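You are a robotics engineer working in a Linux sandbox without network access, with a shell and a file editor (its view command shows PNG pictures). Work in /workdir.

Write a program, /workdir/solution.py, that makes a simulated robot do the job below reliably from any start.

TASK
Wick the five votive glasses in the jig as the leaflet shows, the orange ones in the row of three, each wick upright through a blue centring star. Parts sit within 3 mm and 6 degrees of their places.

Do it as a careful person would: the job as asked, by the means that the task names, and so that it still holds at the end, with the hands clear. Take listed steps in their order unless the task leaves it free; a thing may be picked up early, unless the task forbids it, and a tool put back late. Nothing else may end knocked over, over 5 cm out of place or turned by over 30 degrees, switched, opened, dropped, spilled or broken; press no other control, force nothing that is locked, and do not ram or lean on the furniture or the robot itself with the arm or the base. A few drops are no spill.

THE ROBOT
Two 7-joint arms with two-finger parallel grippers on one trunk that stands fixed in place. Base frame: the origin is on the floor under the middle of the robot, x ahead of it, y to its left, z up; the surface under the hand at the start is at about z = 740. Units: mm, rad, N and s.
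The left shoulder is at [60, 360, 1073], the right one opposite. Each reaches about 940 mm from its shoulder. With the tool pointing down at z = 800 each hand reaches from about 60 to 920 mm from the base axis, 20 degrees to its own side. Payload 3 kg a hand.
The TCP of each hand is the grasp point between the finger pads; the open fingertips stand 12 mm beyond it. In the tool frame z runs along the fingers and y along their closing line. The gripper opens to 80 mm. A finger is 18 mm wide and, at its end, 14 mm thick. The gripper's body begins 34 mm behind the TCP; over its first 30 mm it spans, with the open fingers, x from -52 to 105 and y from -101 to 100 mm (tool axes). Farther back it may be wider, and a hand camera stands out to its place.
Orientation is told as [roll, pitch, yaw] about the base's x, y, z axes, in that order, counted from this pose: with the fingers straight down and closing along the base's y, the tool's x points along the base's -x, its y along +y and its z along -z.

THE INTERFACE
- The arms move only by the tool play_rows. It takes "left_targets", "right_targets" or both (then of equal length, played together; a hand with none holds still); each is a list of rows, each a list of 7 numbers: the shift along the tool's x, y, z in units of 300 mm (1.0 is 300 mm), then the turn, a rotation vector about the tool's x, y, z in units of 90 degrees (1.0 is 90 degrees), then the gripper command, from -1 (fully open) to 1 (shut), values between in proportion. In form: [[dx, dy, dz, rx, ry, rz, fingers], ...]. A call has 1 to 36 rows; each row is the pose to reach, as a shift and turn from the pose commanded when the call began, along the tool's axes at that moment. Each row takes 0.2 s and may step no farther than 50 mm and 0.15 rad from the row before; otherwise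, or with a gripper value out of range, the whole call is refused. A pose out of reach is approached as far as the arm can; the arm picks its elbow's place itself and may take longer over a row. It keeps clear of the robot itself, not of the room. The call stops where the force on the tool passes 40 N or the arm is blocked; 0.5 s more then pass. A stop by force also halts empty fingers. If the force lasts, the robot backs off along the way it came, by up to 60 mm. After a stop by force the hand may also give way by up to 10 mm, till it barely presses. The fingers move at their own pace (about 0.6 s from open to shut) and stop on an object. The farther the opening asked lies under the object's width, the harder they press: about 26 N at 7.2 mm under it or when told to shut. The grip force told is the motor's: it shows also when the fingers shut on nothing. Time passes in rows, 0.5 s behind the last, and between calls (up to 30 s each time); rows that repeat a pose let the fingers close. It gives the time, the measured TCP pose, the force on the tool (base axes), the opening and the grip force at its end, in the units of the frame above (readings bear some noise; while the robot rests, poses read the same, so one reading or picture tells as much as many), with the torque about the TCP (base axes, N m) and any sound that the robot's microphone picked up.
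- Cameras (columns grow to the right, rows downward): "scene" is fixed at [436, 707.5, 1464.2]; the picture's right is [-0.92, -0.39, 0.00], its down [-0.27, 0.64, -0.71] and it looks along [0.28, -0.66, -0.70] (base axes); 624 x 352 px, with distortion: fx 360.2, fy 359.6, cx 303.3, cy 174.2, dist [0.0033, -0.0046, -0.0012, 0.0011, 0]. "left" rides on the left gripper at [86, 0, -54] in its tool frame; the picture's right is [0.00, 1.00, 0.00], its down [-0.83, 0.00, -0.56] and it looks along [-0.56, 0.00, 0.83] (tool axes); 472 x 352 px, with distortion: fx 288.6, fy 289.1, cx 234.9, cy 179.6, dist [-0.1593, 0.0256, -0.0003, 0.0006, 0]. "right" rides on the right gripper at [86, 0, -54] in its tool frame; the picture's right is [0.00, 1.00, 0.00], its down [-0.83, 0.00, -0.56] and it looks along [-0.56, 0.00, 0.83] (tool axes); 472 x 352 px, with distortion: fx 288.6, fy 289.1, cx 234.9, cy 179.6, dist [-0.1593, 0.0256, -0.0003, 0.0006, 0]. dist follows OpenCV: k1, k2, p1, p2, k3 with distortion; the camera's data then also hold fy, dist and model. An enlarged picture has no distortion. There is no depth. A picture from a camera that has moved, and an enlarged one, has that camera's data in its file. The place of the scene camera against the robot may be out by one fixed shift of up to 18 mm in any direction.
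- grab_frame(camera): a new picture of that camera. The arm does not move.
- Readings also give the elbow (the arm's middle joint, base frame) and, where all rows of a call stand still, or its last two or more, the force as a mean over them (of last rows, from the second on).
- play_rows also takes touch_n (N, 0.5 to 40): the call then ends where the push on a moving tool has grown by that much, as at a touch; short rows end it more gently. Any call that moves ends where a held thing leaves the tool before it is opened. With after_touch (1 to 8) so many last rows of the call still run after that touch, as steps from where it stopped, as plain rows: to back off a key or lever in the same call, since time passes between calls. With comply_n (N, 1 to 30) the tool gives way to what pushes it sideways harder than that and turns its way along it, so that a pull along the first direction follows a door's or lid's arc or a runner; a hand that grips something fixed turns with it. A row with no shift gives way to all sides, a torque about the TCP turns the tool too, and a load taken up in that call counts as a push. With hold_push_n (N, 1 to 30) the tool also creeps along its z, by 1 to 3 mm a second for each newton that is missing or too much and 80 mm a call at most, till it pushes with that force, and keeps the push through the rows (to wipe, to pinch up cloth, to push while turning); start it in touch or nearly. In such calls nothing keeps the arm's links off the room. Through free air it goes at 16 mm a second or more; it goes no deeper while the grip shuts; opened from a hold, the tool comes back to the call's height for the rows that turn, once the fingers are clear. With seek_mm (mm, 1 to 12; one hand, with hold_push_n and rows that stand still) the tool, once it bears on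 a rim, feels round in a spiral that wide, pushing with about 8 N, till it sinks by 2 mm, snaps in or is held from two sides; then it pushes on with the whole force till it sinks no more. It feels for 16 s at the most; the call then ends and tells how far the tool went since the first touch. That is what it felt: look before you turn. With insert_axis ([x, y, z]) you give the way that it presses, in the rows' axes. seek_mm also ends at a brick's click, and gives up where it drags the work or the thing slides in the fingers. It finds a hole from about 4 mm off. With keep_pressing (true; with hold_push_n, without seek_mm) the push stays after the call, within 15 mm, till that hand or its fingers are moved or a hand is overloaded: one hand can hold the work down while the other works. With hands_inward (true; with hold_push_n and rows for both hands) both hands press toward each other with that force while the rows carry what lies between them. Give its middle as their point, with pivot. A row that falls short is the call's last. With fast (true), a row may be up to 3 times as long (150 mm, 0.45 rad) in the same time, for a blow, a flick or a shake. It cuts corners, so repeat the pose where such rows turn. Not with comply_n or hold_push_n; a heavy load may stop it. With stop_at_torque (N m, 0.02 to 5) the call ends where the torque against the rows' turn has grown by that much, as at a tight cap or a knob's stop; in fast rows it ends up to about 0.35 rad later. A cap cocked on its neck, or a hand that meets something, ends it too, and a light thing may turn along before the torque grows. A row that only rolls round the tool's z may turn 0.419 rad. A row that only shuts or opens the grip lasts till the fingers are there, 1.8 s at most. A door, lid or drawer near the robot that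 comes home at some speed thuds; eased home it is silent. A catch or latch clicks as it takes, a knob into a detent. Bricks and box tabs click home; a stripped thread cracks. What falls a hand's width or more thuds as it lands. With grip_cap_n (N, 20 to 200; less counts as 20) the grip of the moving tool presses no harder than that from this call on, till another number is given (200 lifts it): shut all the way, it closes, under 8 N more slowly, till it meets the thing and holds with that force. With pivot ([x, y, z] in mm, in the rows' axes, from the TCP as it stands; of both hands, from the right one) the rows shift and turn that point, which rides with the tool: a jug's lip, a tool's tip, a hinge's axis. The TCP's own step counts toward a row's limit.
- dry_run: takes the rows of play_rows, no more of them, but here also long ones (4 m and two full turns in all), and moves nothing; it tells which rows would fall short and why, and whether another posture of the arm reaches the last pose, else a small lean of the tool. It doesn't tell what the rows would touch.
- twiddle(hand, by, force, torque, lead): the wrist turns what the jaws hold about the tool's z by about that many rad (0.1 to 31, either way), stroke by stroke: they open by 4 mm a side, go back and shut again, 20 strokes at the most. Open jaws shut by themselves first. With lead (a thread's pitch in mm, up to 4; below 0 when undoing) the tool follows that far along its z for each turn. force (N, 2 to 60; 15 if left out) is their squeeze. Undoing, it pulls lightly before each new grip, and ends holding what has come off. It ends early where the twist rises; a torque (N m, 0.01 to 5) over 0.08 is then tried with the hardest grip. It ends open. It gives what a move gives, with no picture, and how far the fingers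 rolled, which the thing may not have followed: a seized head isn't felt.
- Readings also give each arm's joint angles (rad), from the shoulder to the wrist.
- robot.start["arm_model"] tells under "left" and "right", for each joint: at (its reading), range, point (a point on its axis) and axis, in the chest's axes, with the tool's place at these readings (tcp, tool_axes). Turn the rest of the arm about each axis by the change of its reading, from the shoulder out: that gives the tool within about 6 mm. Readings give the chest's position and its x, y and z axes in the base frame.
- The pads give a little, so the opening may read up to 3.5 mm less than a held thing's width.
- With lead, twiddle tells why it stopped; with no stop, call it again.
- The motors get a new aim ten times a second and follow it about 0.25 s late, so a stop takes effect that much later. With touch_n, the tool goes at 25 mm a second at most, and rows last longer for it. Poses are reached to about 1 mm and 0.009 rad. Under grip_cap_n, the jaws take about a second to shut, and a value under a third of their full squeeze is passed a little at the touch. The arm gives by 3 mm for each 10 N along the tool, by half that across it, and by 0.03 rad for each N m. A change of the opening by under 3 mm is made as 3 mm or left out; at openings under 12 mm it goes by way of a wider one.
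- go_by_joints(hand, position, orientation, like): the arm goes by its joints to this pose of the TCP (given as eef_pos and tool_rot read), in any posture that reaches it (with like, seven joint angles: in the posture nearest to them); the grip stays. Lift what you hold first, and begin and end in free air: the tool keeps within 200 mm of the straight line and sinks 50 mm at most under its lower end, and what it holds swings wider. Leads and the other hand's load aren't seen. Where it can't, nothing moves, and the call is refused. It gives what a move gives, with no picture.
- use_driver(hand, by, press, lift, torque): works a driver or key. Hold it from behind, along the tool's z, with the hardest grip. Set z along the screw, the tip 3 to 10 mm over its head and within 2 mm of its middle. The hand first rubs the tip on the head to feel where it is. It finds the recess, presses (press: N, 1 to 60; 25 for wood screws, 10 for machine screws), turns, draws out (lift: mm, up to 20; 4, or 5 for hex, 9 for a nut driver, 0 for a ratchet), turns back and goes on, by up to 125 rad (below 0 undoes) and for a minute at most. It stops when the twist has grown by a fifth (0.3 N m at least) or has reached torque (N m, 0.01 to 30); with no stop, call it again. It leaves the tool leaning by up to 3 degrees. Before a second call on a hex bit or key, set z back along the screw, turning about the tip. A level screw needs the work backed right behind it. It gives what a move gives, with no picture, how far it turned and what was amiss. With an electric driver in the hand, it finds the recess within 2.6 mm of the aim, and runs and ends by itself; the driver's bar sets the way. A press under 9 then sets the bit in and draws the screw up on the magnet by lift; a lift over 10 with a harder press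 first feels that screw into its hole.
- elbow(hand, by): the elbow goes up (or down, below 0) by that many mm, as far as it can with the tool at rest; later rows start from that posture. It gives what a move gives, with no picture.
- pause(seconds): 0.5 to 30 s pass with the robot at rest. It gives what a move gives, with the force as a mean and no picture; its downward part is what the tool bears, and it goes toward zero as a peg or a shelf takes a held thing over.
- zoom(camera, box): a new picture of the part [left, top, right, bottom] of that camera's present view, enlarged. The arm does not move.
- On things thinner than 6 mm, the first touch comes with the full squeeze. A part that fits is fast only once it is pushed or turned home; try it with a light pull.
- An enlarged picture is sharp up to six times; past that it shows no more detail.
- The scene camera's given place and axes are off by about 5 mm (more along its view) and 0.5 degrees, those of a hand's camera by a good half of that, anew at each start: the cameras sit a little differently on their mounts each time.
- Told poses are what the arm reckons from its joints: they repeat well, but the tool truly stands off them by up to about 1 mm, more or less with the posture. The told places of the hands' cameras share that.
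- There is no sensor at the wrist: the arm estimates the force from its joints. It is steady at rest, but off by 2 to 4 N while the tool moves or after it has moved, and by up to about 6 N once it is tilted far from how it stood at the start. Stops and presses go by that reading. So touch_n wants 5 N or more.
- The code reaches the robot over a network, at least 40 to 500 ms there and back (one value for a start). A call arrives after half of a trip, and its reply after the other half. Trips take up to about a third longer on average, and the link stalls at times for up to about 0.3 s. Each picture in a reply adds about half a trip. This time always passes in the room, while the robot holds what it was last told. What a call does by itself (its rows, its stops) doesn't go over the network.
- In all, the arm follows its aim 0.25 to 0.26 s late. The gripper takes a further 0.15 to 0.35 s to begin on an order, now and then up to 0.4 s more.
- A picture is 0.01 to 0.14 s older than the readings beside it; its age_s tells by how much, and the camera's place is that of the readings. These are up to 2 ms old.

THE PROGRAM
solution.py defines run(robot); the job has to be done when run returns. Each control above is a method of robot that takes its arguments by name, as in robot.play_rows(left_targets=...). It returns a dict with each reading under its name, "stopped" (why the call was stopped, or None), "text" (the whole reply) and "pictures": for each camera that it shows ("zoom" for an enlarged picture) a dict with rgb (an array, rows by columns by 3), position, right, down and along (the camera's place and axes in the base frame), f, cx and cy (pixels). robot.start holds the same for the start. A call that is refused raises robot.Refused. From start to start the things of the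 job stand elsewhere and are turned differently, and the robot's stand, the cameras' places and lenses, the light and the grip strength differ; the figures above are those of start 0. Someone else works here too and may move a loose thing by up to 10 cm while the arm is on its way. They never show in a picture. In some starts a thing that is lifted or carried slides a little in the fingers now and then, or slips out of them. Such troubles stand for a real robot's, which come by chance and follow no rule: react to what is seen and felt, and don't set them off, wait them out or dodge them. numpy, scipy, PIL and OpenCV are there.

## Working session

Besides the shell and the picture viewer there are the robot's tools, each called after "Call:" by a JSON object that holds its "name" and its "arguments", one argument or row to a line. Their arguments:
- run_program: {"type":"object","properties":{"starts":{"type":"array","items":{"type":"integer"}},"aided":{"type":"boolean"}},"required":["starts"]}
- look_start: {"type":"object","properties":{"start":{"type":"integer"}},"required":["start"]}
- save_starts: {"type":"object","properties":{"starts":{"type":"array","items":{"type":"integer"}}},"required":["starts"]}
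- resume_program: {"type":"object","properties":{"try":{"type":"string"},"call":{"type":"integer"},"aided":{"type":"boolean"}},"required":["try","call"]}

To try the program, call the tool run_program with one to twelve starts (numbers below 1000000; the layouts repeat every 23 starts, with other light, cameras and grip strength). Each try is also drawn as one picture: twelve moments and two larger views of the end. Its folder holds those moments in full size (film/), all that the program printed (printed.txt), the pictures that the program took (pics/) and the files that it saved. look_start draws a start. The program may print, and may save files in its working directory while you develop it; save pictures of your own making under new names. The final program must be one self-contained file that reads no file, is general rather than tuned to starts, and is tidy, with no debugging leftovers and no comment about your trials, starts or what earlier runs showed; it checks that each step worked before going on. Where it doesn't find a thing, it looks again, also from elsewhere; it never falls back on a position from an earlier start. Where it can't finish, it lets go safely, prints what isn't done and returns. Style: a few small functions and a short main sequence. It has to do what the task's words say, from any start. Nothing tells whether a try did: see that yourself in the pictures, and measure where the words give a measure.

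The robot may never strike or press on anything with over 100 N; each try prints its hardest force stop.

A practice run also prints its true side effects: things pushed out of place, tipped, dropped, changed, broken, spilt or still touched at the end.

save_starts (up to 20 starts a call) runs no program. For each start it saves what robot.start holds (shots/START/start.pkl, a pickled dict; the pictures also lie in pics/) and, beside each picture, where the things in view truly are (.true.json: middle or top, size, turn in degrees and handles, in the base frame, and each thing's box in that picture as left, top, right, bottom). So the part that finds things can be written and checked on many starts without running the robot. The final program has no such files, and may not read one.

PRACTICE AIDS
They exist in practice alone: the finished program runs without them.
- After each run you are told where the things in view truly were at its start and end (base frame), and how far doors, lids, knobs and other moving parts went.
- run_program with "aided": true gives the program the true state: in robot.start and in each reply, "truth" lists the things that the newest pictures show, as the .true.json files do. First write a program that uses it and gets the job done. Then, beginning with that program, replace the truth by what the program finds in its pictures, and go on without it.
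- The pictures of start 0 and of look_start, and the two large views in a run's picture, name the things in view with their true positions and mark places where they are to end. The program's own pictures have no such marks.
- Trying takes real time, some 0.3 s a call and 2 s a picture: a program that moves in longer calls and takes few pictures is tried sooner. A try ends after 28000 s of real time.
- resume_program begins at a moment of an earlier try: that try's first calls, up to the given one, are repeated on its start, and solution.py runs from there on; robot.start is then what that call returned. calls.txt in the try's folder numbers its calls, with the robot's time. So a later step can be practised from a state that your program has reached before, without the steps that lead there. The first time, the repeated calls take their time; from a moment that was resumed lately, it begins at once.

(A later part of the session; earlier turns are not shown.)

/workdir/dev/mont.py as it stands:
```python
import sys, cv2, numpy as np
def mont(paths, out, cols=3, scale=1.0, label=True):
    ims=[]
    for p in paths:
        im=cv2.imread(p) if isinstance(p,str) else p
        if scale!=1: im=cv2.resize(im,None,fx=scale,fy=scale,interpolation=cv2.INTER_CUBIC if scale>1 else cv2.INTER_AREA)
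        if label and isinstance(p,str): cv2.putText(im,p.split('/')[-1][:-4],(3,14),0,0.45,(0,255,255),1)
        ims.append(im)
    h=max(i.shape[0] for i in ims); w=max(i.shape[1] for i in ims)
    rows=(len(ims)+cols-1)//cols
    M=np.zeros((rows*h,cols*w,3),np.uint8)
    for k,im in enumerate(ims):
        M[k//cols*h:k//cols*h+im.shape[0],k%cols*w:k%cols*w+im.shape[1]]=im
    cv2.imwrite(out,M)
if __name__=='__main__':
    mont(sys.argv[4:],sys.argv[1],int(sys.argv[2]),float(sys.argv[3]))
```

```bash
cd /workdir; cat src/g_*.py src/h_*.py
```

```text
# ---------------------------------------------------------------- knowing the table

SURVEY = {"left": [(620, 50, 1120, -0.35), (560, 250, 1120, -0.35), (690, 250, 1100, -0.35), (690, 480, 1100, -0.35),
                   (560, 500, 1120, -0.35)],
          "right": [(560, -250, 1100, -0.35), (690, -250, 1080, -0.35), (720, -300, 990, 0.1), (720, -130, 990, 0.1),
                    (620, -30, 1100, -0.35)]}
CONVINCING = 0.6


class Bench:
    """The two hands, and what they know of the table: its relief, the loose parts and what stands in each pocket."""

    def __init__(self, robot):
        self.left, self.right = self.hands = [Hand(robot, side) for side in ("left", "right")]
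        self.ground = np.full(GROUND.shape[:2], TABLE + 150)
        self.far_edge = None
        self.loose = []
        self.stacks = [[None] * 3 for _ in POCKETS]

    def other(self, hand):
        return self.right if hand is self.left else self.left

    def relief(self, without=None):
        return Relief(self.ground, [part for part in sum(self.stacks, self.loose) if part and part is not without])

    def forget(self, part):
        self.loose = [other for other in self.loose if other is not part]
        self.stacks = [[None if other is part else other for other in stack] for stack in self.stacks]

    def cruise(self, hand, goal):
        """The height at which the hand and its load pass over everything on the way to the goal."""
        points = hand_points(hand.opening)
        if hand.load:
            points = np.r_[points, hand.load.pose.carry(np.concatenate(hand.load.kind.pieces))]
        way = hand.path(hand.pose, goal, np.linspace(0, 1, 60))
        lack = 12 - self.relief().clearance(way.carry(points), 7)
        return np.max(way.p[:, 2] + lack, where=lack > 0, initial=TABLE)

    def rise(self, hand):
        """Go straight up until the hand is clear."""
        hand.move(hand.pose.shifted(max(self.cruise(hand, hand.pose) - hand.pose.p[2], 1) * UP))

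    def travel(self, hand, goal):
        """Up, across and down to the goal."""
        cruise = self.cruise(hand, goal)
        for pose in (hand.pose, goal):
            if cruise > pose.p[2]:
                hand.move(pose.shifted((cruise - pose.p[2]) * UP))
        hand.move(goal)

    def park(self, hand):
        if norm(hand.pose.p - REST[hand.side]) > 10:
            self.travel(hand, Pose(np.array(REST[hand.side]), hand_axes(0.0)))

    def visit(self, hand, poses):
        """Take the open hand to each of the poses in turn, with the other one out of the way."""
        self.park(self.other(hand))
        hand.opening = 80
        for pose in poses:
            self.travel(hand, pose)
            yield

    def look(self, hand, point, radius, count, distance=230):
        """Enlarged views of a place from several sides."""
        poses = viewpoints(hand, point, distance, count, self.relief())
        return [hand.picture(point, radius) for _ in self.visit(hand, poses)]

    def survey(self):
        """Look over the whole table with both hands, and find the jig, the boards and all loose parts."""
        views = []
        for hand in self.hands:
            poses = [Pose(np.array(place[:3], float), hand_axes(0.0, place[3])) for place in SURVEY[hand.side]]
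            own = [hand.picture() for _ in self.visit(hand, poses)]
            hand.grey = table_colour(own)
            views += own
        jig = find_slabs(views, JIG, 1)[0]
        for hand in self.hands[::-1]:
            own = [view for view in views if view.hand is hand]
            if not hand.jig or fit(own, JIG, hand.jig, (2,), NOT_AT_ALL)[1] < CONVINCING:
                self.calibrate(hand, jig, own)
        boards = [fit(views, TRAY, board, (10, 5, 2), ON_THE_LEVEL)[0] for board in find_slabs(views, TRAY, 2)]
        self.map_ground(sorted(boards, key=lambda board: board.p[1]))
        self.loose = [part for kind in (*GLASSES, WICK, STAR) for part in self.find_loose(views, kind)]

    def calibrate(self, hand, jig, views):
        """Fit the jig's place and the camera's mount together, from views all round the jig."""
        views, found = views + self.look(hand, jig.p + 30 * UP, 175, 4, 330), []
        for half_turn in (0, np.pi):
            hand.mount = hand.told_mount
            pose, _ = fit(views, JIG, jig.nudged(np.r_[np.zeros(5), half_turn]), (12, 6), ON_THE_LEVEL)
            found.append((*fit(views, JIG, pose, (8, 5, 3, 2, 1.5, 1.5), ON_THE_LEVEL, calibrate=True), hand.mount))
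        pose, quality, mount = max(found, key=lambda entry: entry[1])
        hand.jig, hand.mount = (pose, mount) if quality > CONVINCING else (None, hand.told_mount)
        if not hand.jig:
            raise Trouble("the jig was not recognised")

    def map_ground(self, boards):
        """The table with the jig and the boards on it, and the leaflet and the tub that stand behind the boards."""
        self.far_edge = boards[0].p[0] + 140
        behind, y = GROUND[..., 0] - self.far_edge, GROUND[..., 1]
        self.ground = TABLE + np.maximum(np.maximum(behind - 8, 0) / 0.56, 115 * ((behind > 12) & (y > boards[1].p[1] - 70)))
        for kind, pose in ((TRAY, boards[0]), (TRAY, boards[1]), (JIG, self.left.jig)):
            stamp(self.ground, pose.carry(kind.pieces[0]))

    def find_loose(self, views, kind):
        """The parts of a kind that the views show, other than those known to be in a pocket; the clearest first."""
        xs, ys = np.arange(340, self.far_edge + 10, 4), np.arange(-480, 700, 4)
        if kind is WICK:
            spots = find_stems([view for view in views if view.hand is self.right], block(xs, ys, [752]))
            spots = [spot + (Relief(self.ground).height(spot) - 752 + 40) * UP for spot in spots[:12]]
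        else:
            spots = find_blobs(views, kind, block(xs, ys, TABLE + kind.height / 2 + np.arange(-4, 35, 7)))
        fits = [recognise(showing(views, spot), kind, guesses(kind, spot)) for spot in spots]
        known, found = [part for part in sum(self.stacks, []) if part and part.kind is kind], []
        for pose, quality in sorted(fits, key=lambda entry: -entry[1]):
            part = Part(kind, pose)
            if all(norm((other.middle - part.middle)[:2]) > 1.4 * kind.radius + 5 for other in known + found):
                found.append(part)
        return found[:(POCKET_COLOURS.count(kind) or len(POCKETS)) - len(known)]

    def locate(self, hand, part):
        """Measure a loose part's pose from close by."""
        kind, around = part.kind, np.arange(-24, 25, 3)
        views = self.look(hand, part.middle, 45 if kind is STAR else 62, 3)
        if kind is WICK:
            spots = [spot + 41 * UP for spot in find_stems(views, part.pose.p + block(around, around, [0]))]
        else:
            spots = find_blobs(views, kind, part.middle + block(around, around, [-8, 0, 8]))
        pose, quality = recognise(views, kind, [part.pose] + sum((guesses(kind, spot) for spot in spots[:1]), []))
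        if quality < CONVINCING:
            raise Trouble(f"the {kind.name} is not where it was seen")
        part.pose = pose

    def inspect(self, hand, slot, count):
        """See what stands in a pocket, up to the given layer. Gives the place of each layer."""
        pocket = hand.jig.carry(POCKETS)[slot] * [1, 1, 0]
        views = self.look(hand, pocket + UP * (775, 805, 810)[count - 1], 66, 2)
        jig, _ = fit(views, JIG, hand.jig, (4, 2, 1), ON_THE_LEVEL[:2])
        axis, places = jig.carry(POCKETS)[slot] * [1, 1, 0], []
        for layer, kind in enumerate((POCKET_COLOURS[slot], WICK, STAR)[:count]):
            places.append(Pose(axis + kind.seat * UP, jig.R))
            pose, quality = recognise(views, kind, [places[-1]], ANYHOW[:3] if layer == 0 else ANYHOW)
            self.stacks[slot][layer] = Part(kind, pose) if quality > CONVINCING else None
            if layer == 0 and quality > CONVINCING:
                axis = pose.p * [1, 1, 0]
        return places


def table_colour(views):
    """The colour cast of a camera, from the bare grey strip of table in front of the boards."""
    strip = block(np.arange(370, 440, 10), np.arange(-400, 600, 10), [TABLE])
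    colours = np.concatenate([sample(view.raw, view.project(strip)) for view in views])
    return np.nanmedian(colours - colours[:, 1:2], axis=0)


def showing(views, point):
    return [view for view in views if np.isfinite(sample(view.raw, view.project(point[None]))).all()] or views


# ---------------------------------------------------------------- handling parts

TOUCH = 9.0


def spun(pose, kind):
    """All the poses in which a part counts as standing at this one."""
    spins = THIRDS if kind is STAR else SPINS
    return pose @ Pose(np.zeros((len(spins), 3)), yawed(spins))


def free_spots(relief, count):
    """Clear places on the front of the table, which both hands reach."""
    spots = block(np.arange(440, 560, 20), np.arange(-60, 260, 20), [TABLE])
    room = ndimage.distance_transform_edt(relief.widened[0] <= TABLE) * CELL
    room = room[tuple(np.round(cells(spots)).astype(int).T)]
    scores = np.minimum(room, 130) - 0.1 * norm(spots - [520, 40, TABLE])
    return np.array(peaks(spots, np.where(room > 50, scores, 0), 0, 70)[:count])


def standing(relief):
    """Poses in which a part can be stood aside."""
    spots = free_spots(relief, 6)
    return Pose(np.repeat(spots, len(SPINS), axis=0), np.tile(yawed(SPINS), (len(spots), 1, 1)))


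def lying(relief):
    """Poses in which a glass can be laid aside, with its mouth to the left or right, where it is easy to take."""
    spots = free_spots(relief, 2)
    spot, heading, spin = grid(np.arange(len(spots)), np.radians([-30, 0, 30, 150, 180, 210]), SPINS)
    axes = yawed(heading) @ turn([np.pi / 2, 0, 0]) @ yawed(spin)
    return Pose(spots[spot] + 25 * UP - 30 * axes[..., 2], axes)


def plan(bench, part, placer, place):
    """The best next move for a part: to its place, or else aside, upright if that can be done.
    Gives the hand, the grasp and the poses at which the part may be put down; None if no hand can take it."""
    relief, hands = bench.relief(without=part), (placer, bench.other(placer))
    choices = [(placer, spun(place, part.kind))] if place and part.pose.tilt < 35 else []
    choices += [(hand, standing(relief)) for hand in hands]
    choices += [(hand, lying(relief)) for hand in hands if part.kind in GLASSES]
    for hand, goals in choices:
        cost, grasp = best_grasp(hand, part, goals, 0, relief)
        if np.isfinite(cost):
            return hand, grasp, goals


def check_load(hand):
    """Measure how the held part sits between the fingers."""
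    part, tool = hand.load, hand.pose
    pose = tool @ part.pose
    freedom = np.r_[np.c_[tool.R.T[[0, 2]], np.zeros((2, 3))], np.c_[np.zeros((2, 3)), [tool.R[:, 1], pose.axis]]]
    view = hand.picture(pose.p + pose.axis * part.kind.height / 2, 75)
    starts = [pose] + [tool.nudged([0, 0, 0, 0, angle, 0]) @ part.pose for angle in (-0.25, 0.25)]
    fits = [fit([view], part.kind, start, (8, 4, 2, 1, 1), freedom[:3 + (part.kind is STAR)]) for start in starts]
    pose, quality = max(fits, key=lambda found: found[1])
    if quality < 0.45:
        raise Trouble(f"the {part.kind.name} is not seen in the hand")
    part.pose = tool.inverse() @ pose


def pick(bench, hand, part, grasp):
    kind, tool = part.kind, part.pose @ grasp
    hand.opening = kind.opening
    bench.travel(hand, backed_off(tool, APPROACH))
    if fit([hand.picture(part.middle, 62)], kind, part.pose, (3, 1.5), ANYHOW[:2])[1] < 0.3:
        raise Trouble(f"the {kind.name} has been moved")
    hand.move(tool, touch_n=TOUCH)
    hand.grip(SHUT)
    if abs(hand.width - kind.width + 1.5) > 4:
        raise Trouble(f"the fingers missed the {kind.name}")
    bench.forget(part)
    hand.load = Part(kind, grasp.inverse())


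def put(bench, hand, goals):
    """Carry the held part to the handiest of the goals, lower it until it bears, and let go."""
    part, relief = hand.load, bench.relief()
    opening = part.kind.width + 12
    goal = goals[np.argmin(effort(hand, goals @ part.pose.inverse(), relief, opening))]
    hover = 12 - relief.clearance(goal.carry(np.concatenate(part.kind.pieces)), 1)
    bench.travel(hand, (goal @ part.pose.inverse()).shifted(hover * UP))
    check_load(hand)
    tool = goal @ part.pose.inverse()
    hand.move(tool.shifted(hover * UP))
    hand.glide(tool.shifted(-UP), 3, touch_n=TOUCH)
    if hand.pose.p[2] > tool.p[2] + 3 and part.kind in GLASSES and goal.p[2] > TABLE + 10 and goal.tilt < 5:
        hand.seek()
    if hand.pose.p[2] > tool.p[2] + 3:
        raise Trouble(f"the {part.kind.name} did not go down all the way")
    hand.grip(opening)
    hand.load, part.pose = None, goal
    bench.loose.append(part)
    bench.rise(hand)


def shift(bench, part, placer, place=None):
    """Move a part one step: to its place if that can be done at once, else aside. False if no hand can take it."""
    measured_by, move = None, plan(bench, part, placer, place)
    for _ in bench.hands:
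        if move and move[0] is not measured_by:
            bench.locate(move[0], part)
            measured_by, move = move[0], plan(bench, part, placer, place)
    if move:
        hand, grasp, goals = move
        pick(bench, hand, part, grasp)
        put(bench, hand, goals)
    return bool(move)


def fetch(bench, parts, placer, place):
    """Move one of the parts toward the place, or else clear away something that lies next to the first of them."""
    near = [other for other in bench.loose if other not in parts and norm(other.middle - parts[0].middle) < 150]
    near.sort(key=lambda other: norm(other.middle - parts[0].middle))
    if not (any(shift(bench, part, placer, place) for part in parts) or any(shift(bench, part, placer) for part in near)):
        raise Trouble(f"no hand can take the {parts[0].kind.name}")


def recover(bench):
    """After a mishap: set down what is still held, open the hands, and find everything again."""
    for hand in bench.hands:
        if hand.load:
            try:
                bench.travel(hand, hand.pose.shifted(UP))
                check_load(hand)
                put(bench, hand, standing(bench.relief()))
            except Trouble:
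                hand.load = None
        if hand.opening == SHUT:
            hand.grip(hand.width + 14)
        bench.rise(hand)
    bench.survey()


# ---------------------------------------------------------------- the job

def placer_for(bench, kind, slot):
    """The hand that serves a pocket: the one on the part's side of the table, unless the pocket is too far for it."""
    hand = bench.left if kind in GLASSES else bench.right
    point = hand.jig.carry(POCKETS)[slot] * [1, 1, 0] + (kind.seat + kind.grips[0]) * UP
    axes = hand_axes(*grid(SPINS, np.radians([-20, -10, 0, 10, 20])))
    return hand if hand.strain(Pose(point + 0 * axes[..., 0], axes)).min() < 1.5 else bench.other(hand)


def seated(part, place):
    if part is None:
        return False
    offset, spin = part.pose.p - place.p, np.arctan2(*(place.R.T @ part.pose.R)[1::-1, 0])
    aligned = part.kind is not STAR or abs(np.degrees(wrap(spin, THIRDS[1]))) < 4.5
    return aligned and norm(offset[:2]) < 2 and abs(offset[2]) < 2.5 and part.pose.tilt < 4


def advance(bench, slot, count):
    """Inspect a pocket and make one move toward having its first layers right. True if they already are."""
    kinds = (POCKET_COLOURS[slot], WICK, STAR)
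    hand = placer_for(bench, kinds[count - 1], slot)
    places = bench.inspect(hand, slot, count)
    stack = bench.stacks[slot]
    bench.loose = [part for part in bench.loose if norm((part.pose.p - places[0].p)[:2]) > 8]
    layer = next((layer for layer in range(count) if not seated(stack[layer], places[layer])), None)
    if layer is None:
        return True
    above = [part for part in stack[layer + 1:] if part]
    spare = [part for part in bench.loose if part.kind is kinds[layer]]
    spare.sort(key=lambda part: part.pose.tilt + 0.1 * part.pose.p[0])
    if not (above or stack[layer] or spare):
        raise Trouble(f"no {kinds[layer].name} was found")
    fetch(bench, above[-1:] or ([stack[layer]] if stack[layer] else spare), hand, None if above else places[layer])
    return False


def stand_up(bench):
    """Make one move toward having all glasses stand, before the jig fills and hems them in. True if no more can be done."""
    return not any(shift(bench, part, bench.left) for part in bench.loose if part.kind in GLASSES and part.pose.tilt > 35)


def persist(bench, step, *arguments):
    """Repeat a step until it reports success, recovering from mishaps."""
    for _ in range(9):
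        try:
            if step(bench, *arguments):
                return True
        except Trouble as trouble:
            print(trouble)
            recover(bench)
    return False


def run(robot):
    bench = Bench(robot)
    bench.survey()
    persist(bench, stand_up)
    for count in (1, 2, 3):
        for slot in range(len(POCKETS)):
            persist(bench, advance, slot, count)
    for hand in bench.hands:
        bench.park(hand)
```

```bash
cd /workdir; cat dev/wrap.py dev/lib.py dev/mk.sh dev/lg dev/ed.py dev/show.py
```

```text
# ==== development wrapper
import pickle as _pk, time as _time, traceback as _tb
np.set_printoptions(precision=2, suppress=True, linewidth=220)
_CMD = {}; _ERR = []; _LOG = None; _VIEWS = []; _EV = []; _TRUTH = []; _N = [0]; _T = [0]
def _log(*a):
    _LOG.write(f'[{_N[0]} {_T[0]:.0f}s] ' + ' '.join(str(x) for x in a) + '\n'); _LOG.flush()
def _ps(p):
    return f'{np.round(p.p,1)} ax{np.round(p.axis,3)*100} yaw{np.degrees(np.arctan2(p.R[1,0],p.R[0,0])):.1f}'
class _Spy:
    def __init__(s, r): s.r = r; s.start = r.start; s.Refused = r.Refused
    def __getattr__(s, n):
        def f(**k):
            o = getattr(s.r, n)(**k); _N[0] += 1; _T[0] = o.get('t', _T[0])
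            if n == 'zoom': _TRUTH.append(o.get('truth'))
            else:
                side = k.get('hand') or ('left' if 'left_targets' in k else 'right')
                opt = {a: b for a, b in k.items() if 'targets' not in a}
                if side + '_eef_pos' in o:
                    now = Pose(np.array(o[side + '_eef_pos']), Rotation.from_euler('xyz', o[side + '_tool_rot']).as_matrix() @ POINTING_DOWN)
                    if n == 'play_rows' and not o['stopped'] and side in _CMD:
                        row = np.array(k[side + '_targets'][-1]); _CMD[side] = _CMD[side].nudged(np.r_[row[:3] * 300, row[3:6] * np.pi / 2])
                    elif n == 'go_by_joints': _CMD[side] = Pose(np.array(k['position']), Rotation.from_euler('xyz', k['orientation']).as_matrix() @ POINTING_DOWN); opt = ''
                    else: _CMD[side] = now
                    _ERR.append((side, n, *(now.p - _CMD[side].p), o[side + '_elbow'][1]))
                    _log('   .', n[:4], side[0], len(k.get(side + '_targets', [])), o[side + '_eef_pos'], np.degrees(o[side + '_tool_rot']).round(0), 'w', o[side + '_width'], 'F', o[side + '_ft_force'], 'q', np.round(o[side + '_joint angles'], 1), opt or '', ('STOP ' + str(o['stopped'])) if o['stopped'] else '')
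                ex = [l for l in o['text'].split('\n') if not any(l.startswith(x) for x in ('t:', 'left_', 'right_', 'right joints', 'left joints', 'chest', 'truth')) and l.strip()]
                if any(w in o['text'].lower() for w in ('sound', 'heard', 'thud', 'click', 'short')) or 'seek_mm' in k: _log('   text:', ex)
            return o
        return f
_vi = View.__init__
def _vinit(self, hand, picture):
    _vi(self, hand, picture); self.id = len(_VIEWS)
    _VIEWS.append(dict(side=hand.side, p=hand.pose.p, R=hand.pose.R, width=hand.width, f=picture['f'], cx=picture['cx'], cy=picture['cy'], png=cv2.imencode('.png', picture['rgb'])[1], call=_N[0], truth=_TRUTH[-1] if _TRUTH else None))
View.__init__ = _vinit
_depth = [0]
def _hook(name):
    f = globals()[name]
    def g(views, kind, start, *a, **k):
        _depth[0] += 1
        try: o = f(views, kind, start, *a, **k)
        finally: _depth[0] -= 1
        if not _depth[0]:
            first = start[0] if isinstance(start, list) else start
            _EV.append(dict(fn=name, views=[v.id for v in views], kind=kind.name, p0=first.p, R0=first.R, p=o[0].p, R=o[0].R, q=o[1], call=_N[0]))
            _log(f'  {name}#{len(_EV)-1}', kind.name, 'v', [v.id for v in views], _ps(o[0]), 'd', np.round(o[0].p - first.p, 1), f'q{o[1]:.2f}', _vs(kind, o[0]) if name == 'recognise' and o[1] > 0.4 else '')
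        return o
    globals()[name] = g
_hook('fit'); _hook('recognise')
def _trace(name, show):
    f = globals()[name]
    def g(*a, **k):
        _log(name.upper(), show(*a, **k))
        try: return f(*a, **k)
        except Trouble as e: _log('!! TROUBLE in', name, e); raise
    globals()[name] = g
_trace('advance', lambda b, s, c, *a: f'slot {s} count {c}')
_trace('pick', lambda b, h, p, g: f'{h.side} {p.kind.name} {_ps(p.pose)} tool {_ps(p.pose @ g)} theta {180-g.tilt:.0f}')
_trace('put', lambda b, h, g, *a: f'{h.side} {len(g.p)} goals {_ps(g[0])}')
_trace('recover', lambda b, *a: '')
_rec = recover; _NREC = [0]
def recover(*a):
    _NREC[0] += 1
    if _NREC[0] > _MAXREC: raise RuntimeError('too many recoveries')
    return _rec(*a)
_MAXREC = 4
_cl = check_load
def check_load(hand, *a):
    before = hand.load.pose; o = _cl(hand, *a); after = hand.load.pose
    _log('HOLD', hand.load.kind.name, 'foot moved', np.round(after.p - before.p, 1), 'turn', np.degrees(Rotation.from_matrix(after.R @ before.R.T).as_rotvec()).round(1), _vs(hand.load.kind, hand.pose @ after), 'prior', _vs(hand.load.kind, hand.pose @ before)); hand.load.pose = before if hand.load.kind in GLASSES else after; return o
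def _vs(kind, pose):
    mid = pose.carry(np.array([[0, 5.4 * (kind is STAR), kind.height / 2]]))
    if kind is STAR: mid = np.array([pose.carry(np.array([[0, 5.4, 10.5]]) @ R.T)[0] for R in yawed(THIRDS)])
    c = [(norm(m - t['centre']), m - t['centre'], t) for t in (_TRUTH[-1] or []) for m in mid if kind.name.split()[-1] in t['name'] and (kind is not WICK or 'star' not in t['name']) and 'jig' not in t['name']]
    if not c: return ''
    _, d, t = min(c, key=lambda x: x[0])
    return f"err {np.round(d,1)} tilt {pose.tilt:.1f}/{t['tilt']}" + (f" spin {np.degrees(wrap(np.arctan2(pose.R[1,0],pose.R[0,0])-np.radians(t['yaw']),THIRDS[1])):.1f}" if kind is STAR else '')
_bi = Bench.__init__; _B = []
def _binit(self, robot): _bi(self, robot); _B.append(self)
Bench.__init__ = _binit
_run = run
def run(robot):
    global _LOG
    _LOG = open('log.txt', 'w'); t0 = _time.process_time()
    try: _run(_Spy(robot))
    except Exception: _log('CRASH', _tb.format_exc()); print('CRASH', _tb.format_exc()[-120:])
    _log('END cpu', round(_time.process_time() - t0), 'min elbow', min(e[-1] for e in _ERR))
    _pk.dump(dict(err=_ERR, views=_VIEWS, ev=_EV, hands={h.side: dict(grey=h.grey, mp=h.mount.p, mR=h.mount.R, tp=h.told_mount.p, tR=h.told_mount.R, jig=h.jig and (h.jig.p, h.jig.R)) for h in _B[0].hands}), open('data.pkl', 'wb'))
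def print(*a): _log('PRINT', *a)
import pickle, sys, glob, time, types
sys.path.insert(0,'/workdir/dev')
exec(compile(''.join(open(f).read() for f in sorted(glob.glob('/workdir/src/*.py'))),'all','exec'))
from mont import mont
np.set_printoptions(precision=2, suppress=True, linewidth=190)
LENS=Pose(np.array([86.0, 0, -54]), Rotation.from_matrix([[0, -0.8267, -0.5627], [1, 0, 0], [0, -0.5627, 0.8267]]).as_matrix())
STARTS=(0,1,3,4,6,7,9,12,15,18)
def old(s,mounts=True):
    import shape0
    D=pickle.load(open(f'/workdir/data/{s}.pkl','rb')); M=pickle.load(open('/workdir/data/mounts2.pk','rb'))
    H={}
    for side in ('left','right'):
        g=shape0.gains([v for v in D['views'] if v['side']==side and v['tag']=='survey'])
        H[side]=types.SimpleNamespace(side=side,width=80,grey=-np.log(g).astype(np.float32),mount=LENS.nudged(M[s,side][0]) if mounts else LENS,jig=Pose(M[s,side][1].p,M[s,side][1].R))
    V=[]
    for v in D['views']:
        h=H[v['side']]; h.pose=Pose(v['p'],v['R']); w=View(h,v['pic']); w.tag=v['tag']; w.point=v['point']; w.rgb=v['pic']['rgb']; V.append(w)
    return H,V,D['truth']
def draw(view,kind,pose,im=None):
    im=cv2.cvtColor(view.rgb,cv2.COLOR_RGB2BGR) if im is None else im
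    for P,n,g in features(view,kind,pose):
        for u in view.project(pose.carry(P)): cv2.circle(im,tuple(int(round(x*16)) for x in u),8,(0,255,255),-1,shift=4)
    return im
KINDS={k.name:k for k in (JIG,TRAY,ORANGE,GREEN,WICK,STAR)}
class Run:
    def __init__(s,name):
        s.D=D=pickle.load(open(f'/workdir/runs/{name}/data.pkl','rb')); s.H={}
        for side,h in D['hands'].items():
            s.H[side]=types.SimpleNamespace(side=side,grey=h['grey'],mount=Pose(h['mp'],h['mR']),told_mount=Pose(h['tp'],h['tR']),jig=h['jig'] and Pose(*h['jig']))
        s.ev=D['ev']
    def view(s,i):
        v=s.D['views'][i]; h=s.H[v['side']]; h.pose=Pose(v['p'],v['R']); h.width=v['width']
        rgb=cv2.imdecode(v['png'],1); w=View(h,dict(rgb=rgb,f=v['f'],cx=v['cx'],cy=v['cy'])); w.rgb=rgb; w.truth=v['truth']; w.id=i; return w
    def event(s,n):
        e=s.ev[n]; return [s.view(i) for i in e['views']],KINDS[e['kind']],Pose(e['p0'],e['R0']),Pose(e['p'],e['R']),e['q']
def layer_im(v,name,lo,hi):
    return cv2.cvtColor((np.clip((np.nan_to_num(v.layers[name])-lo)/(hi-lo),0,1)*255).astype(np.uint8),cv2.COLOR_GRAY2BGR)
def sheet(ims,cols,path='/tmp/a.png',scale=1):
    ims=[cv2.resize(i,None,fx=scale,fy=scale,interpolation=cv2.INTER_AREA) if scale!=1 else i for i in ims]
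    h=max(i.shape[0] for i in ims); w=max(i.shape[1] for i in ims); rows=-(-len(ims)//cols)
    o=np.zeros((rows*h,cols*w,3),np.uint8)
    for k,i in enumerate(ims): o[k//cols*h:k//cols*h+i.shape[0],k%cols*w:k%cols*w+i.shape[1]]=i
    cv2.imwrite(path,o)
def near(truth,name,p):
    c=[t for t in truth or [] if name in t['name']]
    return min(c,key=lambda t:norm(np.array(t['centre'])-p)) if c else None
#!/bin/sh
cd /workdir; cat src/*.py > solution.py; [ "$1" = final ] || cat dev/wrap.py $1 >> solution.py; python3 -m py_compile solution.py && wc -l solution.py
#!/bin/sh
# lg run [from-pattern]
cut -c1-250 /workdir/runs/$1/log.txt | sed -e 's/ q \[[^]]*\]//' -e 's/  */ /g' -e 's/\[ /[/g' -e 's/\. / /g' -e 's/\.\]/]/g' | sed -n "/${2:-ADVANCE}/,\$p"
def sub(f,a,b,n=1):
    f='/workdir/'+f; s=open(f).read(); assert s.count(a)>=1,(f,a); assert n==0 or s.count(a)==n,(f,a,s.count(a)); open(f,'w').write(s.replace(a,b))
def between(f,a,b,new):
    f='/workdir/'+f; s=open(f).read(); i=s.index(a); j=s.index(b,i) if b else len(s); open(f,'w').write(s[:i]+new+s[j:])
from lib import *
r=Run(sys.argv[1]); ims=[]
for n in sys.argv[2:]:
    V,k,p0,p,q=r.event(int(n))
    for v in V[:3]: ims+= [draw(v,k,p)]+([layer_im(v,k.colour,-0.3,0.7)] if k is not WICK else [cv2.cvtColor(v.rgb,cv2.COLOR_RGB2BGR)])
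sheet(ims,4,scale=400/ims[0].shape[1])
```

View /workdir/start0/pics/000_scene.png

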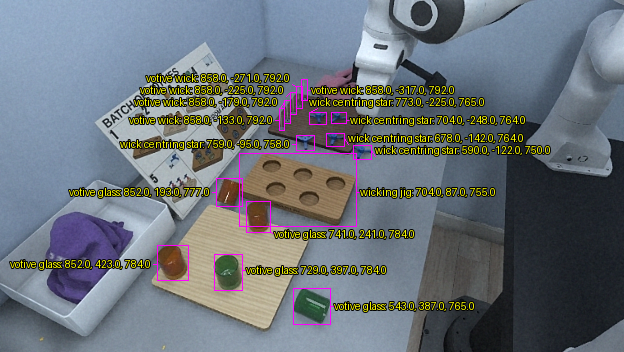

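```bash
cd /workdir; ls runs | tail -20; ls runs/015_start3 runs/015_start3/film; ls pics | head -30; ls shots; dev/lg 015_start3 'ADVANCE slot 0 count 2' | head -80
```

```text
007_start3
007_start6
007_start7
007_start9
008_start1
009_start1
010_start1
011_start1
011_start3
012_start1
013_start1
013_start3
014_start1
014_start3
014_start4
014_start6
015_start1
015_start3
015_start4
015_start6
runs/015_start3:
calls.txt
data.pkl
film
film.png
log.txt
pics
printed.txt
solution.py

runs/015_start3/film:
00_0s.png
01_23s.png
02_62s.png
03_95s.png
04_138s.png
05_173s.png
06_245s.png
07_305s.png
08_426s.png
09_527s.png
10_687s.png
11_727s.png
m.png
m1.png
m2.png
m_005_start0.png
m_005_start13.png
m_005_start3.png
m_005_start6.png
sc0.png
sc1.png
0
1
10
11
12
13
14
15
16
17
18
19
2
3
4
5
6
7
8
9
[336 524s] ADVANCE slot 0 count 2
[337 527s]  play l 9 [544.7, 289.4, 1010.2] [0 -3 14] w 79.8 F [0.8, 1.8, 2.7] 
[338 529s]  play l 8 [440.3, 529.3, 1101.1] [0 0 0] w 79.8 F [0.7, 1.6, 0.5] 
[339 531s]  go_b l 0 [439.9, 528.9, 1101.1] [0 0 -0] w 79.8 F [-1.2, 0.4, 2.0] 
[340 533s]  play r 7 [584.6, -111.7, 1024.0] [-1 3 23] w 80.0 F [-1.7, -0.6, -1.6] 
[341 535s]  play r 7 [547.0, 95.9, 941.6] [0 6 45] w 80.0 F [-0.3, -0.9, -0.7] 
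[343 538s]  play r 8 [568.6, 95.7, 941.8] [0 4 90] w 80.0 F [-0.8, 0.7, -1.3] 
[344 540s]  play r 8 [589.8, 95.3, 940.7] [0 6 135] w 80.0 F [0.3, -1.3, 0.1] 
[345 541s]  go_b r 0 [589.6, 95.3, 940.5] [0 6 135] w 80.0 F [0.0, 1.3, -1.3] 
[346 541s] fit#145 jig v [96, 97] [662.8 83.5 740 ] ax[0 0 100] yaw0.8 d [-0.4 1.1 0 ] q0.70 
[346 541s] recognise#146 orange glass v [96, 97] [567.8 117.5 757.1] ax[0 0 100] yaw0.8 d [-0.5 -0.7 -0.1] q0.75 err [0.8 -0.5 1.1] tilt 0.0/0
[346 541s] recognise#147 wick v [96, 97] [568.3 115.9 789.9] ax[-1.3 4.5 99.9] yaw40.6 d [0.5 -1.6 21.9] q0.53 err [-190.2 200.7 38.8] tilt 2.7/0
[347 544s]  play r 12 [672.8, -279.7, 948.7] [0 6 105] w 80.0 F [-0.8, 1.4, -0.4] 
[349 546s]  play r 7 [643.8, -279.1, 944.6] [-3 0 67] w 80.0 F [1.5, -1.4, -2.6] 
[350 548s]  play r 7 [615.8, -278.1, 939.3] [0 -6 30] w 80.0 F [0.9, -0.2, -0.8] 
[352 550s]  play r 7 [629.4, -253.5, 943.1] [3 -0 -8] w 80.0 F [-0.4, -1.1, -1.1] 
[353 553s]  play r 7 [644.5, -229.0, 948.6] [0 6 -45] w 80.0 F [0.5, -0.9, -1.0] 
[354 554s]  go_b r 0 [645.0, -228.8, 948.8] [-0 6 -45] w 80.0 F [0.5, -0.7, -1.5] 
[355 554s] recognise#148 wick v [98, 99, 100] [668.7 -250.2 773.2] ax[-0 0 100] yaw-72.5 d [-0.1 0.3 1.8] q0.31 
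[355 554s] !! TROUBLE in advance the wick is not where it was seen
[355 554s] PRINT the wick is not where it was seen
[355 554s] RECOVER 
[356 555s]  play l 3 [440.1, 529.1, 1101.9] [0 0 -0] w 79.8 F [-0.2, 2.5, 1.8] 
[357 556s]  play r 3 [644.9, -228.7, 949.7] [0 6 -45] w 80.0 F [1.2, -0.2, -1.5] 
[358 559s]  play r 9 [619.4, -320.3, 1109.8] [0 -0 0] w 80.0 F [1.5, 1.1, -1.3] 
[359 561s]  play l 8 [537.5, 271.3, 1112.1] [0 11 0] w 79.8 F [-0.4, 1.3, 1.8] 
[360 563s]  play l 7 [618.5, 50.5, 1120.8] [-0 20 -0] w 79.8 F [-0.1, 1.7, 1.5] 
[361 564s]  go_b l 0 [618.3, 50.5, 1121.1] [-0 20 -0] w 79.8 F [0.3, 1.3, 0.3] 
[363 567s]  play l 8 [560.7, 250.2, 1119.0] [-0 20 -0] w 79.8 F [0.3, 0.1, 0.7] 
[365 569s]  play l 6 [689.1, 250.9, 1099.9] [0 20 0] w 79.8 F [-2.0, 0.7, 2.1] 
[367 572s]  play l 8 [691.5, 479.0, 1100.5] [0 20 0] w 79.8 F [-0.1, 1.5, 2.6] 
[369 574s]  play l 6 [560.2, 500.3, 1120.0] [0 20 -0] w 79.8 F [-1.2, 0.8, 2.1] 
[371 576s]  play l 6 [439.8, 530.8, 1101.3] [0 0 0] w 79.8 F [-0.3, 1.4, 2.2] 
[372 578s]  play r 5 [559.9, -250.0, 1100.6] [-0 20 -0] w 80.0 F [0.9, -2.3, -1.6] 
[374 580s]  play r 6 [690.4, -249.2, 1080.2] [0 20 0] w 80.0 F [-0.2, -1.2, -1.3] 
[376 582s]  play r 6 [719.3, -300.3, 989.8] [-0 -6 0] w 80.0 F [0.1, -0.3, 0.5] 
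[378 584s]  play r 7 [721.2, -129.1, 989.8] [0 -6 0] w 80.0 F [1.2, 0.0, -1.4] 
[380 586s]  play r 7 [620.2, -30.6, 1099.7] [0 20 -0] w 80.0 F [0.5, -1.0, -4.3] 
[381 586s] fit#149 jig v [106, 107, 108, 109, 110] [663.2 82.4 740 ] ax[0 0 100] yaw0.8 d [0 0 0] q0.65 
[381 586s] fit#150 jig v [101, 102, 103, 104, 105] [662.9 83.6 740 ] ax[0 0 100] yaw1.0 d [0 0 0] q0.77 
[381 586s] fit#151 board v [101, 102, 103, 104, 105, 106, 107, 108, 109, 110] [658.1 404.9 740 ] ax[0 0 100] yaw0.2 d [0.1 0.9 0 ] q0.69 
[381 586s] fit#152 board v [101, 102, 103, 104, 105, 106, 107, 108, 109, 110] [658.8 -175.3 740 ] ax[0 0 100] yaw-0.1 d [0.8 -0.3 0 ] q0.89 
[381 586s] recognise#153 orange glass v [101, 102, 103, 104, 105, 106, 107, 110] [663.2 119.7 763.7] ax[0.5 -1.1 100 ] yaw-27.2 d [-0.8 3.7 -7.3] q0.34 
[381 586s] recognise#154 orange glass v [101, 102, 103, 104, 105, 106, 107, 110] [569.2 119.4 766.1] ax[-1.2 -6.8 99.8] yaw44.5 d [1.2 3.4 16.1] q0.38 
[381 586s] recognise#155 orange glass v [101, 102, 103, 104, 105, 106, 107, 109, 110] [755.5 122.3 756.1] ax[2.5 -1.7 100 ] yaw112.0 d [-0.5 2.3 -14.9] q0.19 
[381 586s] recognise#156 green glass v [101, 102, 103, 106, 107, 110] [617.2 42.9 756.7] ax[0.5 -0.4 100 ] yaw71.9 d [-2.8 -1.1 -14.3] q0.18 
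[381 586s] recognise#157 green glass v [101, 103, 106, 107, 109, 110] [715.3 51.3 757 ] ax[-8.4 -14.4 98.6] yaw112.2 d [-0.7 7.3 -14 ] q0.41 err [2.8 3 0.6] tilt 9.6/0
[381 586s] recognise#158 wick v [101, 106, 107, 108, 109, 110] [759.3 -267.5 749.7] ax[-0.4 0.8 100 ] yaw-0.2 d [-0.7 0.5 -3.3] q0.67 err [1.1 -0.1 -1.4] tilt 0.5/0
[381 586s] recognise#159 wick v [101, 102, 103, 106, 107, 108, 109, 110] [759.7 -129 749.1] ax[-0.1 0.6 100 ] yaw-0.5 d [-0.3 -1 -3.9] q0.70 err [1.7 0.3 -1.9] tilt 0.4/0
[381 586s] recognise#160 wick v [101, 106, 107, 108, 109] [759.5 -221.2 749.2] ax[0.8 0.4 100 ] yaw0.0 d [-0.5 -1.2 -3.8] q0.68 err [1.8 -0 -1.8] tilt 0.5/0
[381 586s] recognise#161 wick v [101, 106, 107, 110] [596.5 -208 757.8] ax[-11.3 28.8 95.1] yaw-31.6 d [0.5 -4 4.8] q0.33 
[381 586s] recognise#162 wick v [101, 102, 106, 107, 108, 109, 110] [759.4 -175.2 749.8] ax[0.1 0.7 100 ] yaw-0.0 d [-0.6 0.8 -3.2] q0.70 err [1.5 0 -1.2] tilt 0.4/0
[381 586s] recognise#163 wick v [101, 102, 106, 107, 110] [567.2 -154 760.7] ax[-7.3 -12 99 ] yaw72.1 d [-0.8 -2 7.7] q0.32 
[381 586s] recognise#164 wick v [101, 106, 107, 108, 109, 110] [668.7 -250.4 771.7] ax[-2.2 -0.8 100 ] yaw18.6 d [0.7 1.6 18.7] q0.46 err [-90.2 16.3 20.7] tilt 1.3/0
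[381 586s] recognise#165 wick v [101, 102, 103, 105, 106, 107, 110] [672 104.1 767.4] ax[-17.6 16.8 97 ] yaw-14.1 d [8 -3.9 -1.3] q0.22 
[381 586s] recognise#166 wick v [101, 102, 103, 107, 108, 109, 110] [759.5 -83 749.2] ax[0.3 0.6 100 ] yaw-0.4 d [-0.5 1 -3.8] q0.70 err [1.7 0.2 -1.8] tilt 0.4/0
[381 586s] recognise#167 wick v [101, 106, 107, 110] [569.1 -232.4 755.6] ax[-20 -5.7 97.8] yaw-177.6 d [1.1 -0.4 2.6] q0.35 
[381 586s] recognise#168 wick v [101, 102, 103, 106, 107, 108, 109, 110] [669.5 -99.7 763.7] ax[-3 -1.7 99.9] yaw-65.3 d [1.5 0.3 10.7] q0.32 
[381 586s] recognise#169 wick v [101, 102, 103, 105, 106, 110] [569.1 121.5 772.1] ax[-6.3 -15.1 98.7] yaw-0.7 d [1.1 1.5 3.4] q0.36 
[381 586s] recognise#170 star v [101, 102, 103, 106, 107, 110] [579.1 -134.7 754.2] ax[2.8 -0.6 100 ] yaw30.4 d [-0.9 1.3 -2.8] q0.48 err [0.8 0.3 0.6] tilt 1.7/0 spin 0.4
[381 586s] recognise#171 star v [101, 102, 103, 106, 107, 108, 109, 110] [669.5 -100.1 753.2] ax[1 1.5 100 ] yaw29.9 d [1.5 -0.1 -3.8] q0.56 err [1 0.1 -0.4] tilt 1.1/0 spin -0.1
[381 586s] recognise#172 star v [101, 106, 107, 108, 109, 110] [668.9 -250.1 753.8] ax[1.6 -1.9 100 ] yaw30.3 d [0.9 1.9 -3.2] q0.58 err [0.5 -0.3 0.3] tilt 1.4/0 spin 0.3
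[381 586s] recognise#173 star v [101, 106, 107, 110] [590 -227.4 755 ] ax[-0.9 3 100 ] yaw104.2 d [2 0.6 -2 ] q0.55 err [0.7 0 1.7] tilt 1.8/0 spin 0.2
[381 586s] recognise#174 star v [101, 102, 106, 107, 108, 109, 110] [669.1 -175.3 753.6] ax[1.2 0.4 100 ] yaw30.1 d [1.1 0.7 -3.4] q0.54 err [0.7 -0.2 -0.9] tilt 0.7/0 spin 0.1
[381 586s] ADVANCE slot 0 count 2
[382 597s]  play r 8 [538.4, 109.3, 940.6] [0 6 15] w 80.0 F [0.2, -1.6, -0.1] 
[384 599s]  play r 8 [557.1, 98.7, 941.3] [0 4 60] w 80.0 F [-0.3, 0.3, 0.0] 
[385 601s]  play r 8 [575.6, 87.6, 940.1] [-0 6 105] w 80.0 F [-0.5, 0.1, -0.8] 
[386 602s]  go_b r 0 [575.0, 88.4, 939.7] [0 6 105] w 80.0 F [0.8, -1.1, -2.0] 
[387 602s] fit#175 jig v [111, 112] [662.8 83.3 740 ] ax[0 0 100] yaw0.8 d [-0.5 0.9 0 ] q0.67 
[387 602s] recognise#176 orange glass v [111, 112] [567.7 117.7 757.2] ax[0 0 100] yaw0.8 d [-0.5 -0.3 0 ] q0.75 err [0.7 -0.3 1.2] tilt 0.0/0
[387 602s] recognise#177 wick v [111, 112] [567.5 119.4 784.8] ax[0.4 5.6 99.8] yaw1.4 d [-0.2 1.7 16.8] q0.48 err [-190.3 204.7 33.7] tilt 3.2/0
[388 605s]  play r 10 [752.1, -157.5, 927.6] [0 6 75] w 80.0 F [0.0, 0.0, -0.6] 
[390 607s]  play r 7 [728.4, -143.6, 922.5] [-4 -0 38] w 80.0 F [-0.6, -1.1, -0.5] 
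[391 609s]  play r 7 [702.9, -128.0, 917.6] [0 -6 -0] w 80.0 F [2.6, -1.4, -1.5] 
[393 612s]  play r 9 [730.2, -130.3, 920.9] [-5 -3 54] w 80.0 F [-0.1, 1.2, -1.7] 
[394 614s]  play r 9 [761.6, -134.3, 922.6] [-5 3 111] w 80.0 F [0.5, 0.2, 0.2] 
[395 617s]  play r 9 [788.1, -138.1, 926.5] [0 6 165] w 80.0 F [-1.1, 0.6, 0.6] 
[396 617s] recognise#178 wick v [113, 114, 115] [758.2 -129.5 752.3] ax[-0.7 -0.7 100 ] yaw-0.4 d [-1.5 -0.5 3.1] q0.80 err [-0.1 -0.8 1.3] tilt 0.6/0
[396 617s] PICK right wick [758.2 -129.5 752.3] ax[-0.7 -0.7 100 ] yaw-0.4 tool [757.7 -130 826.3] ax[0.7 0.7 -100 ] yaw-120.4 theta 0
```

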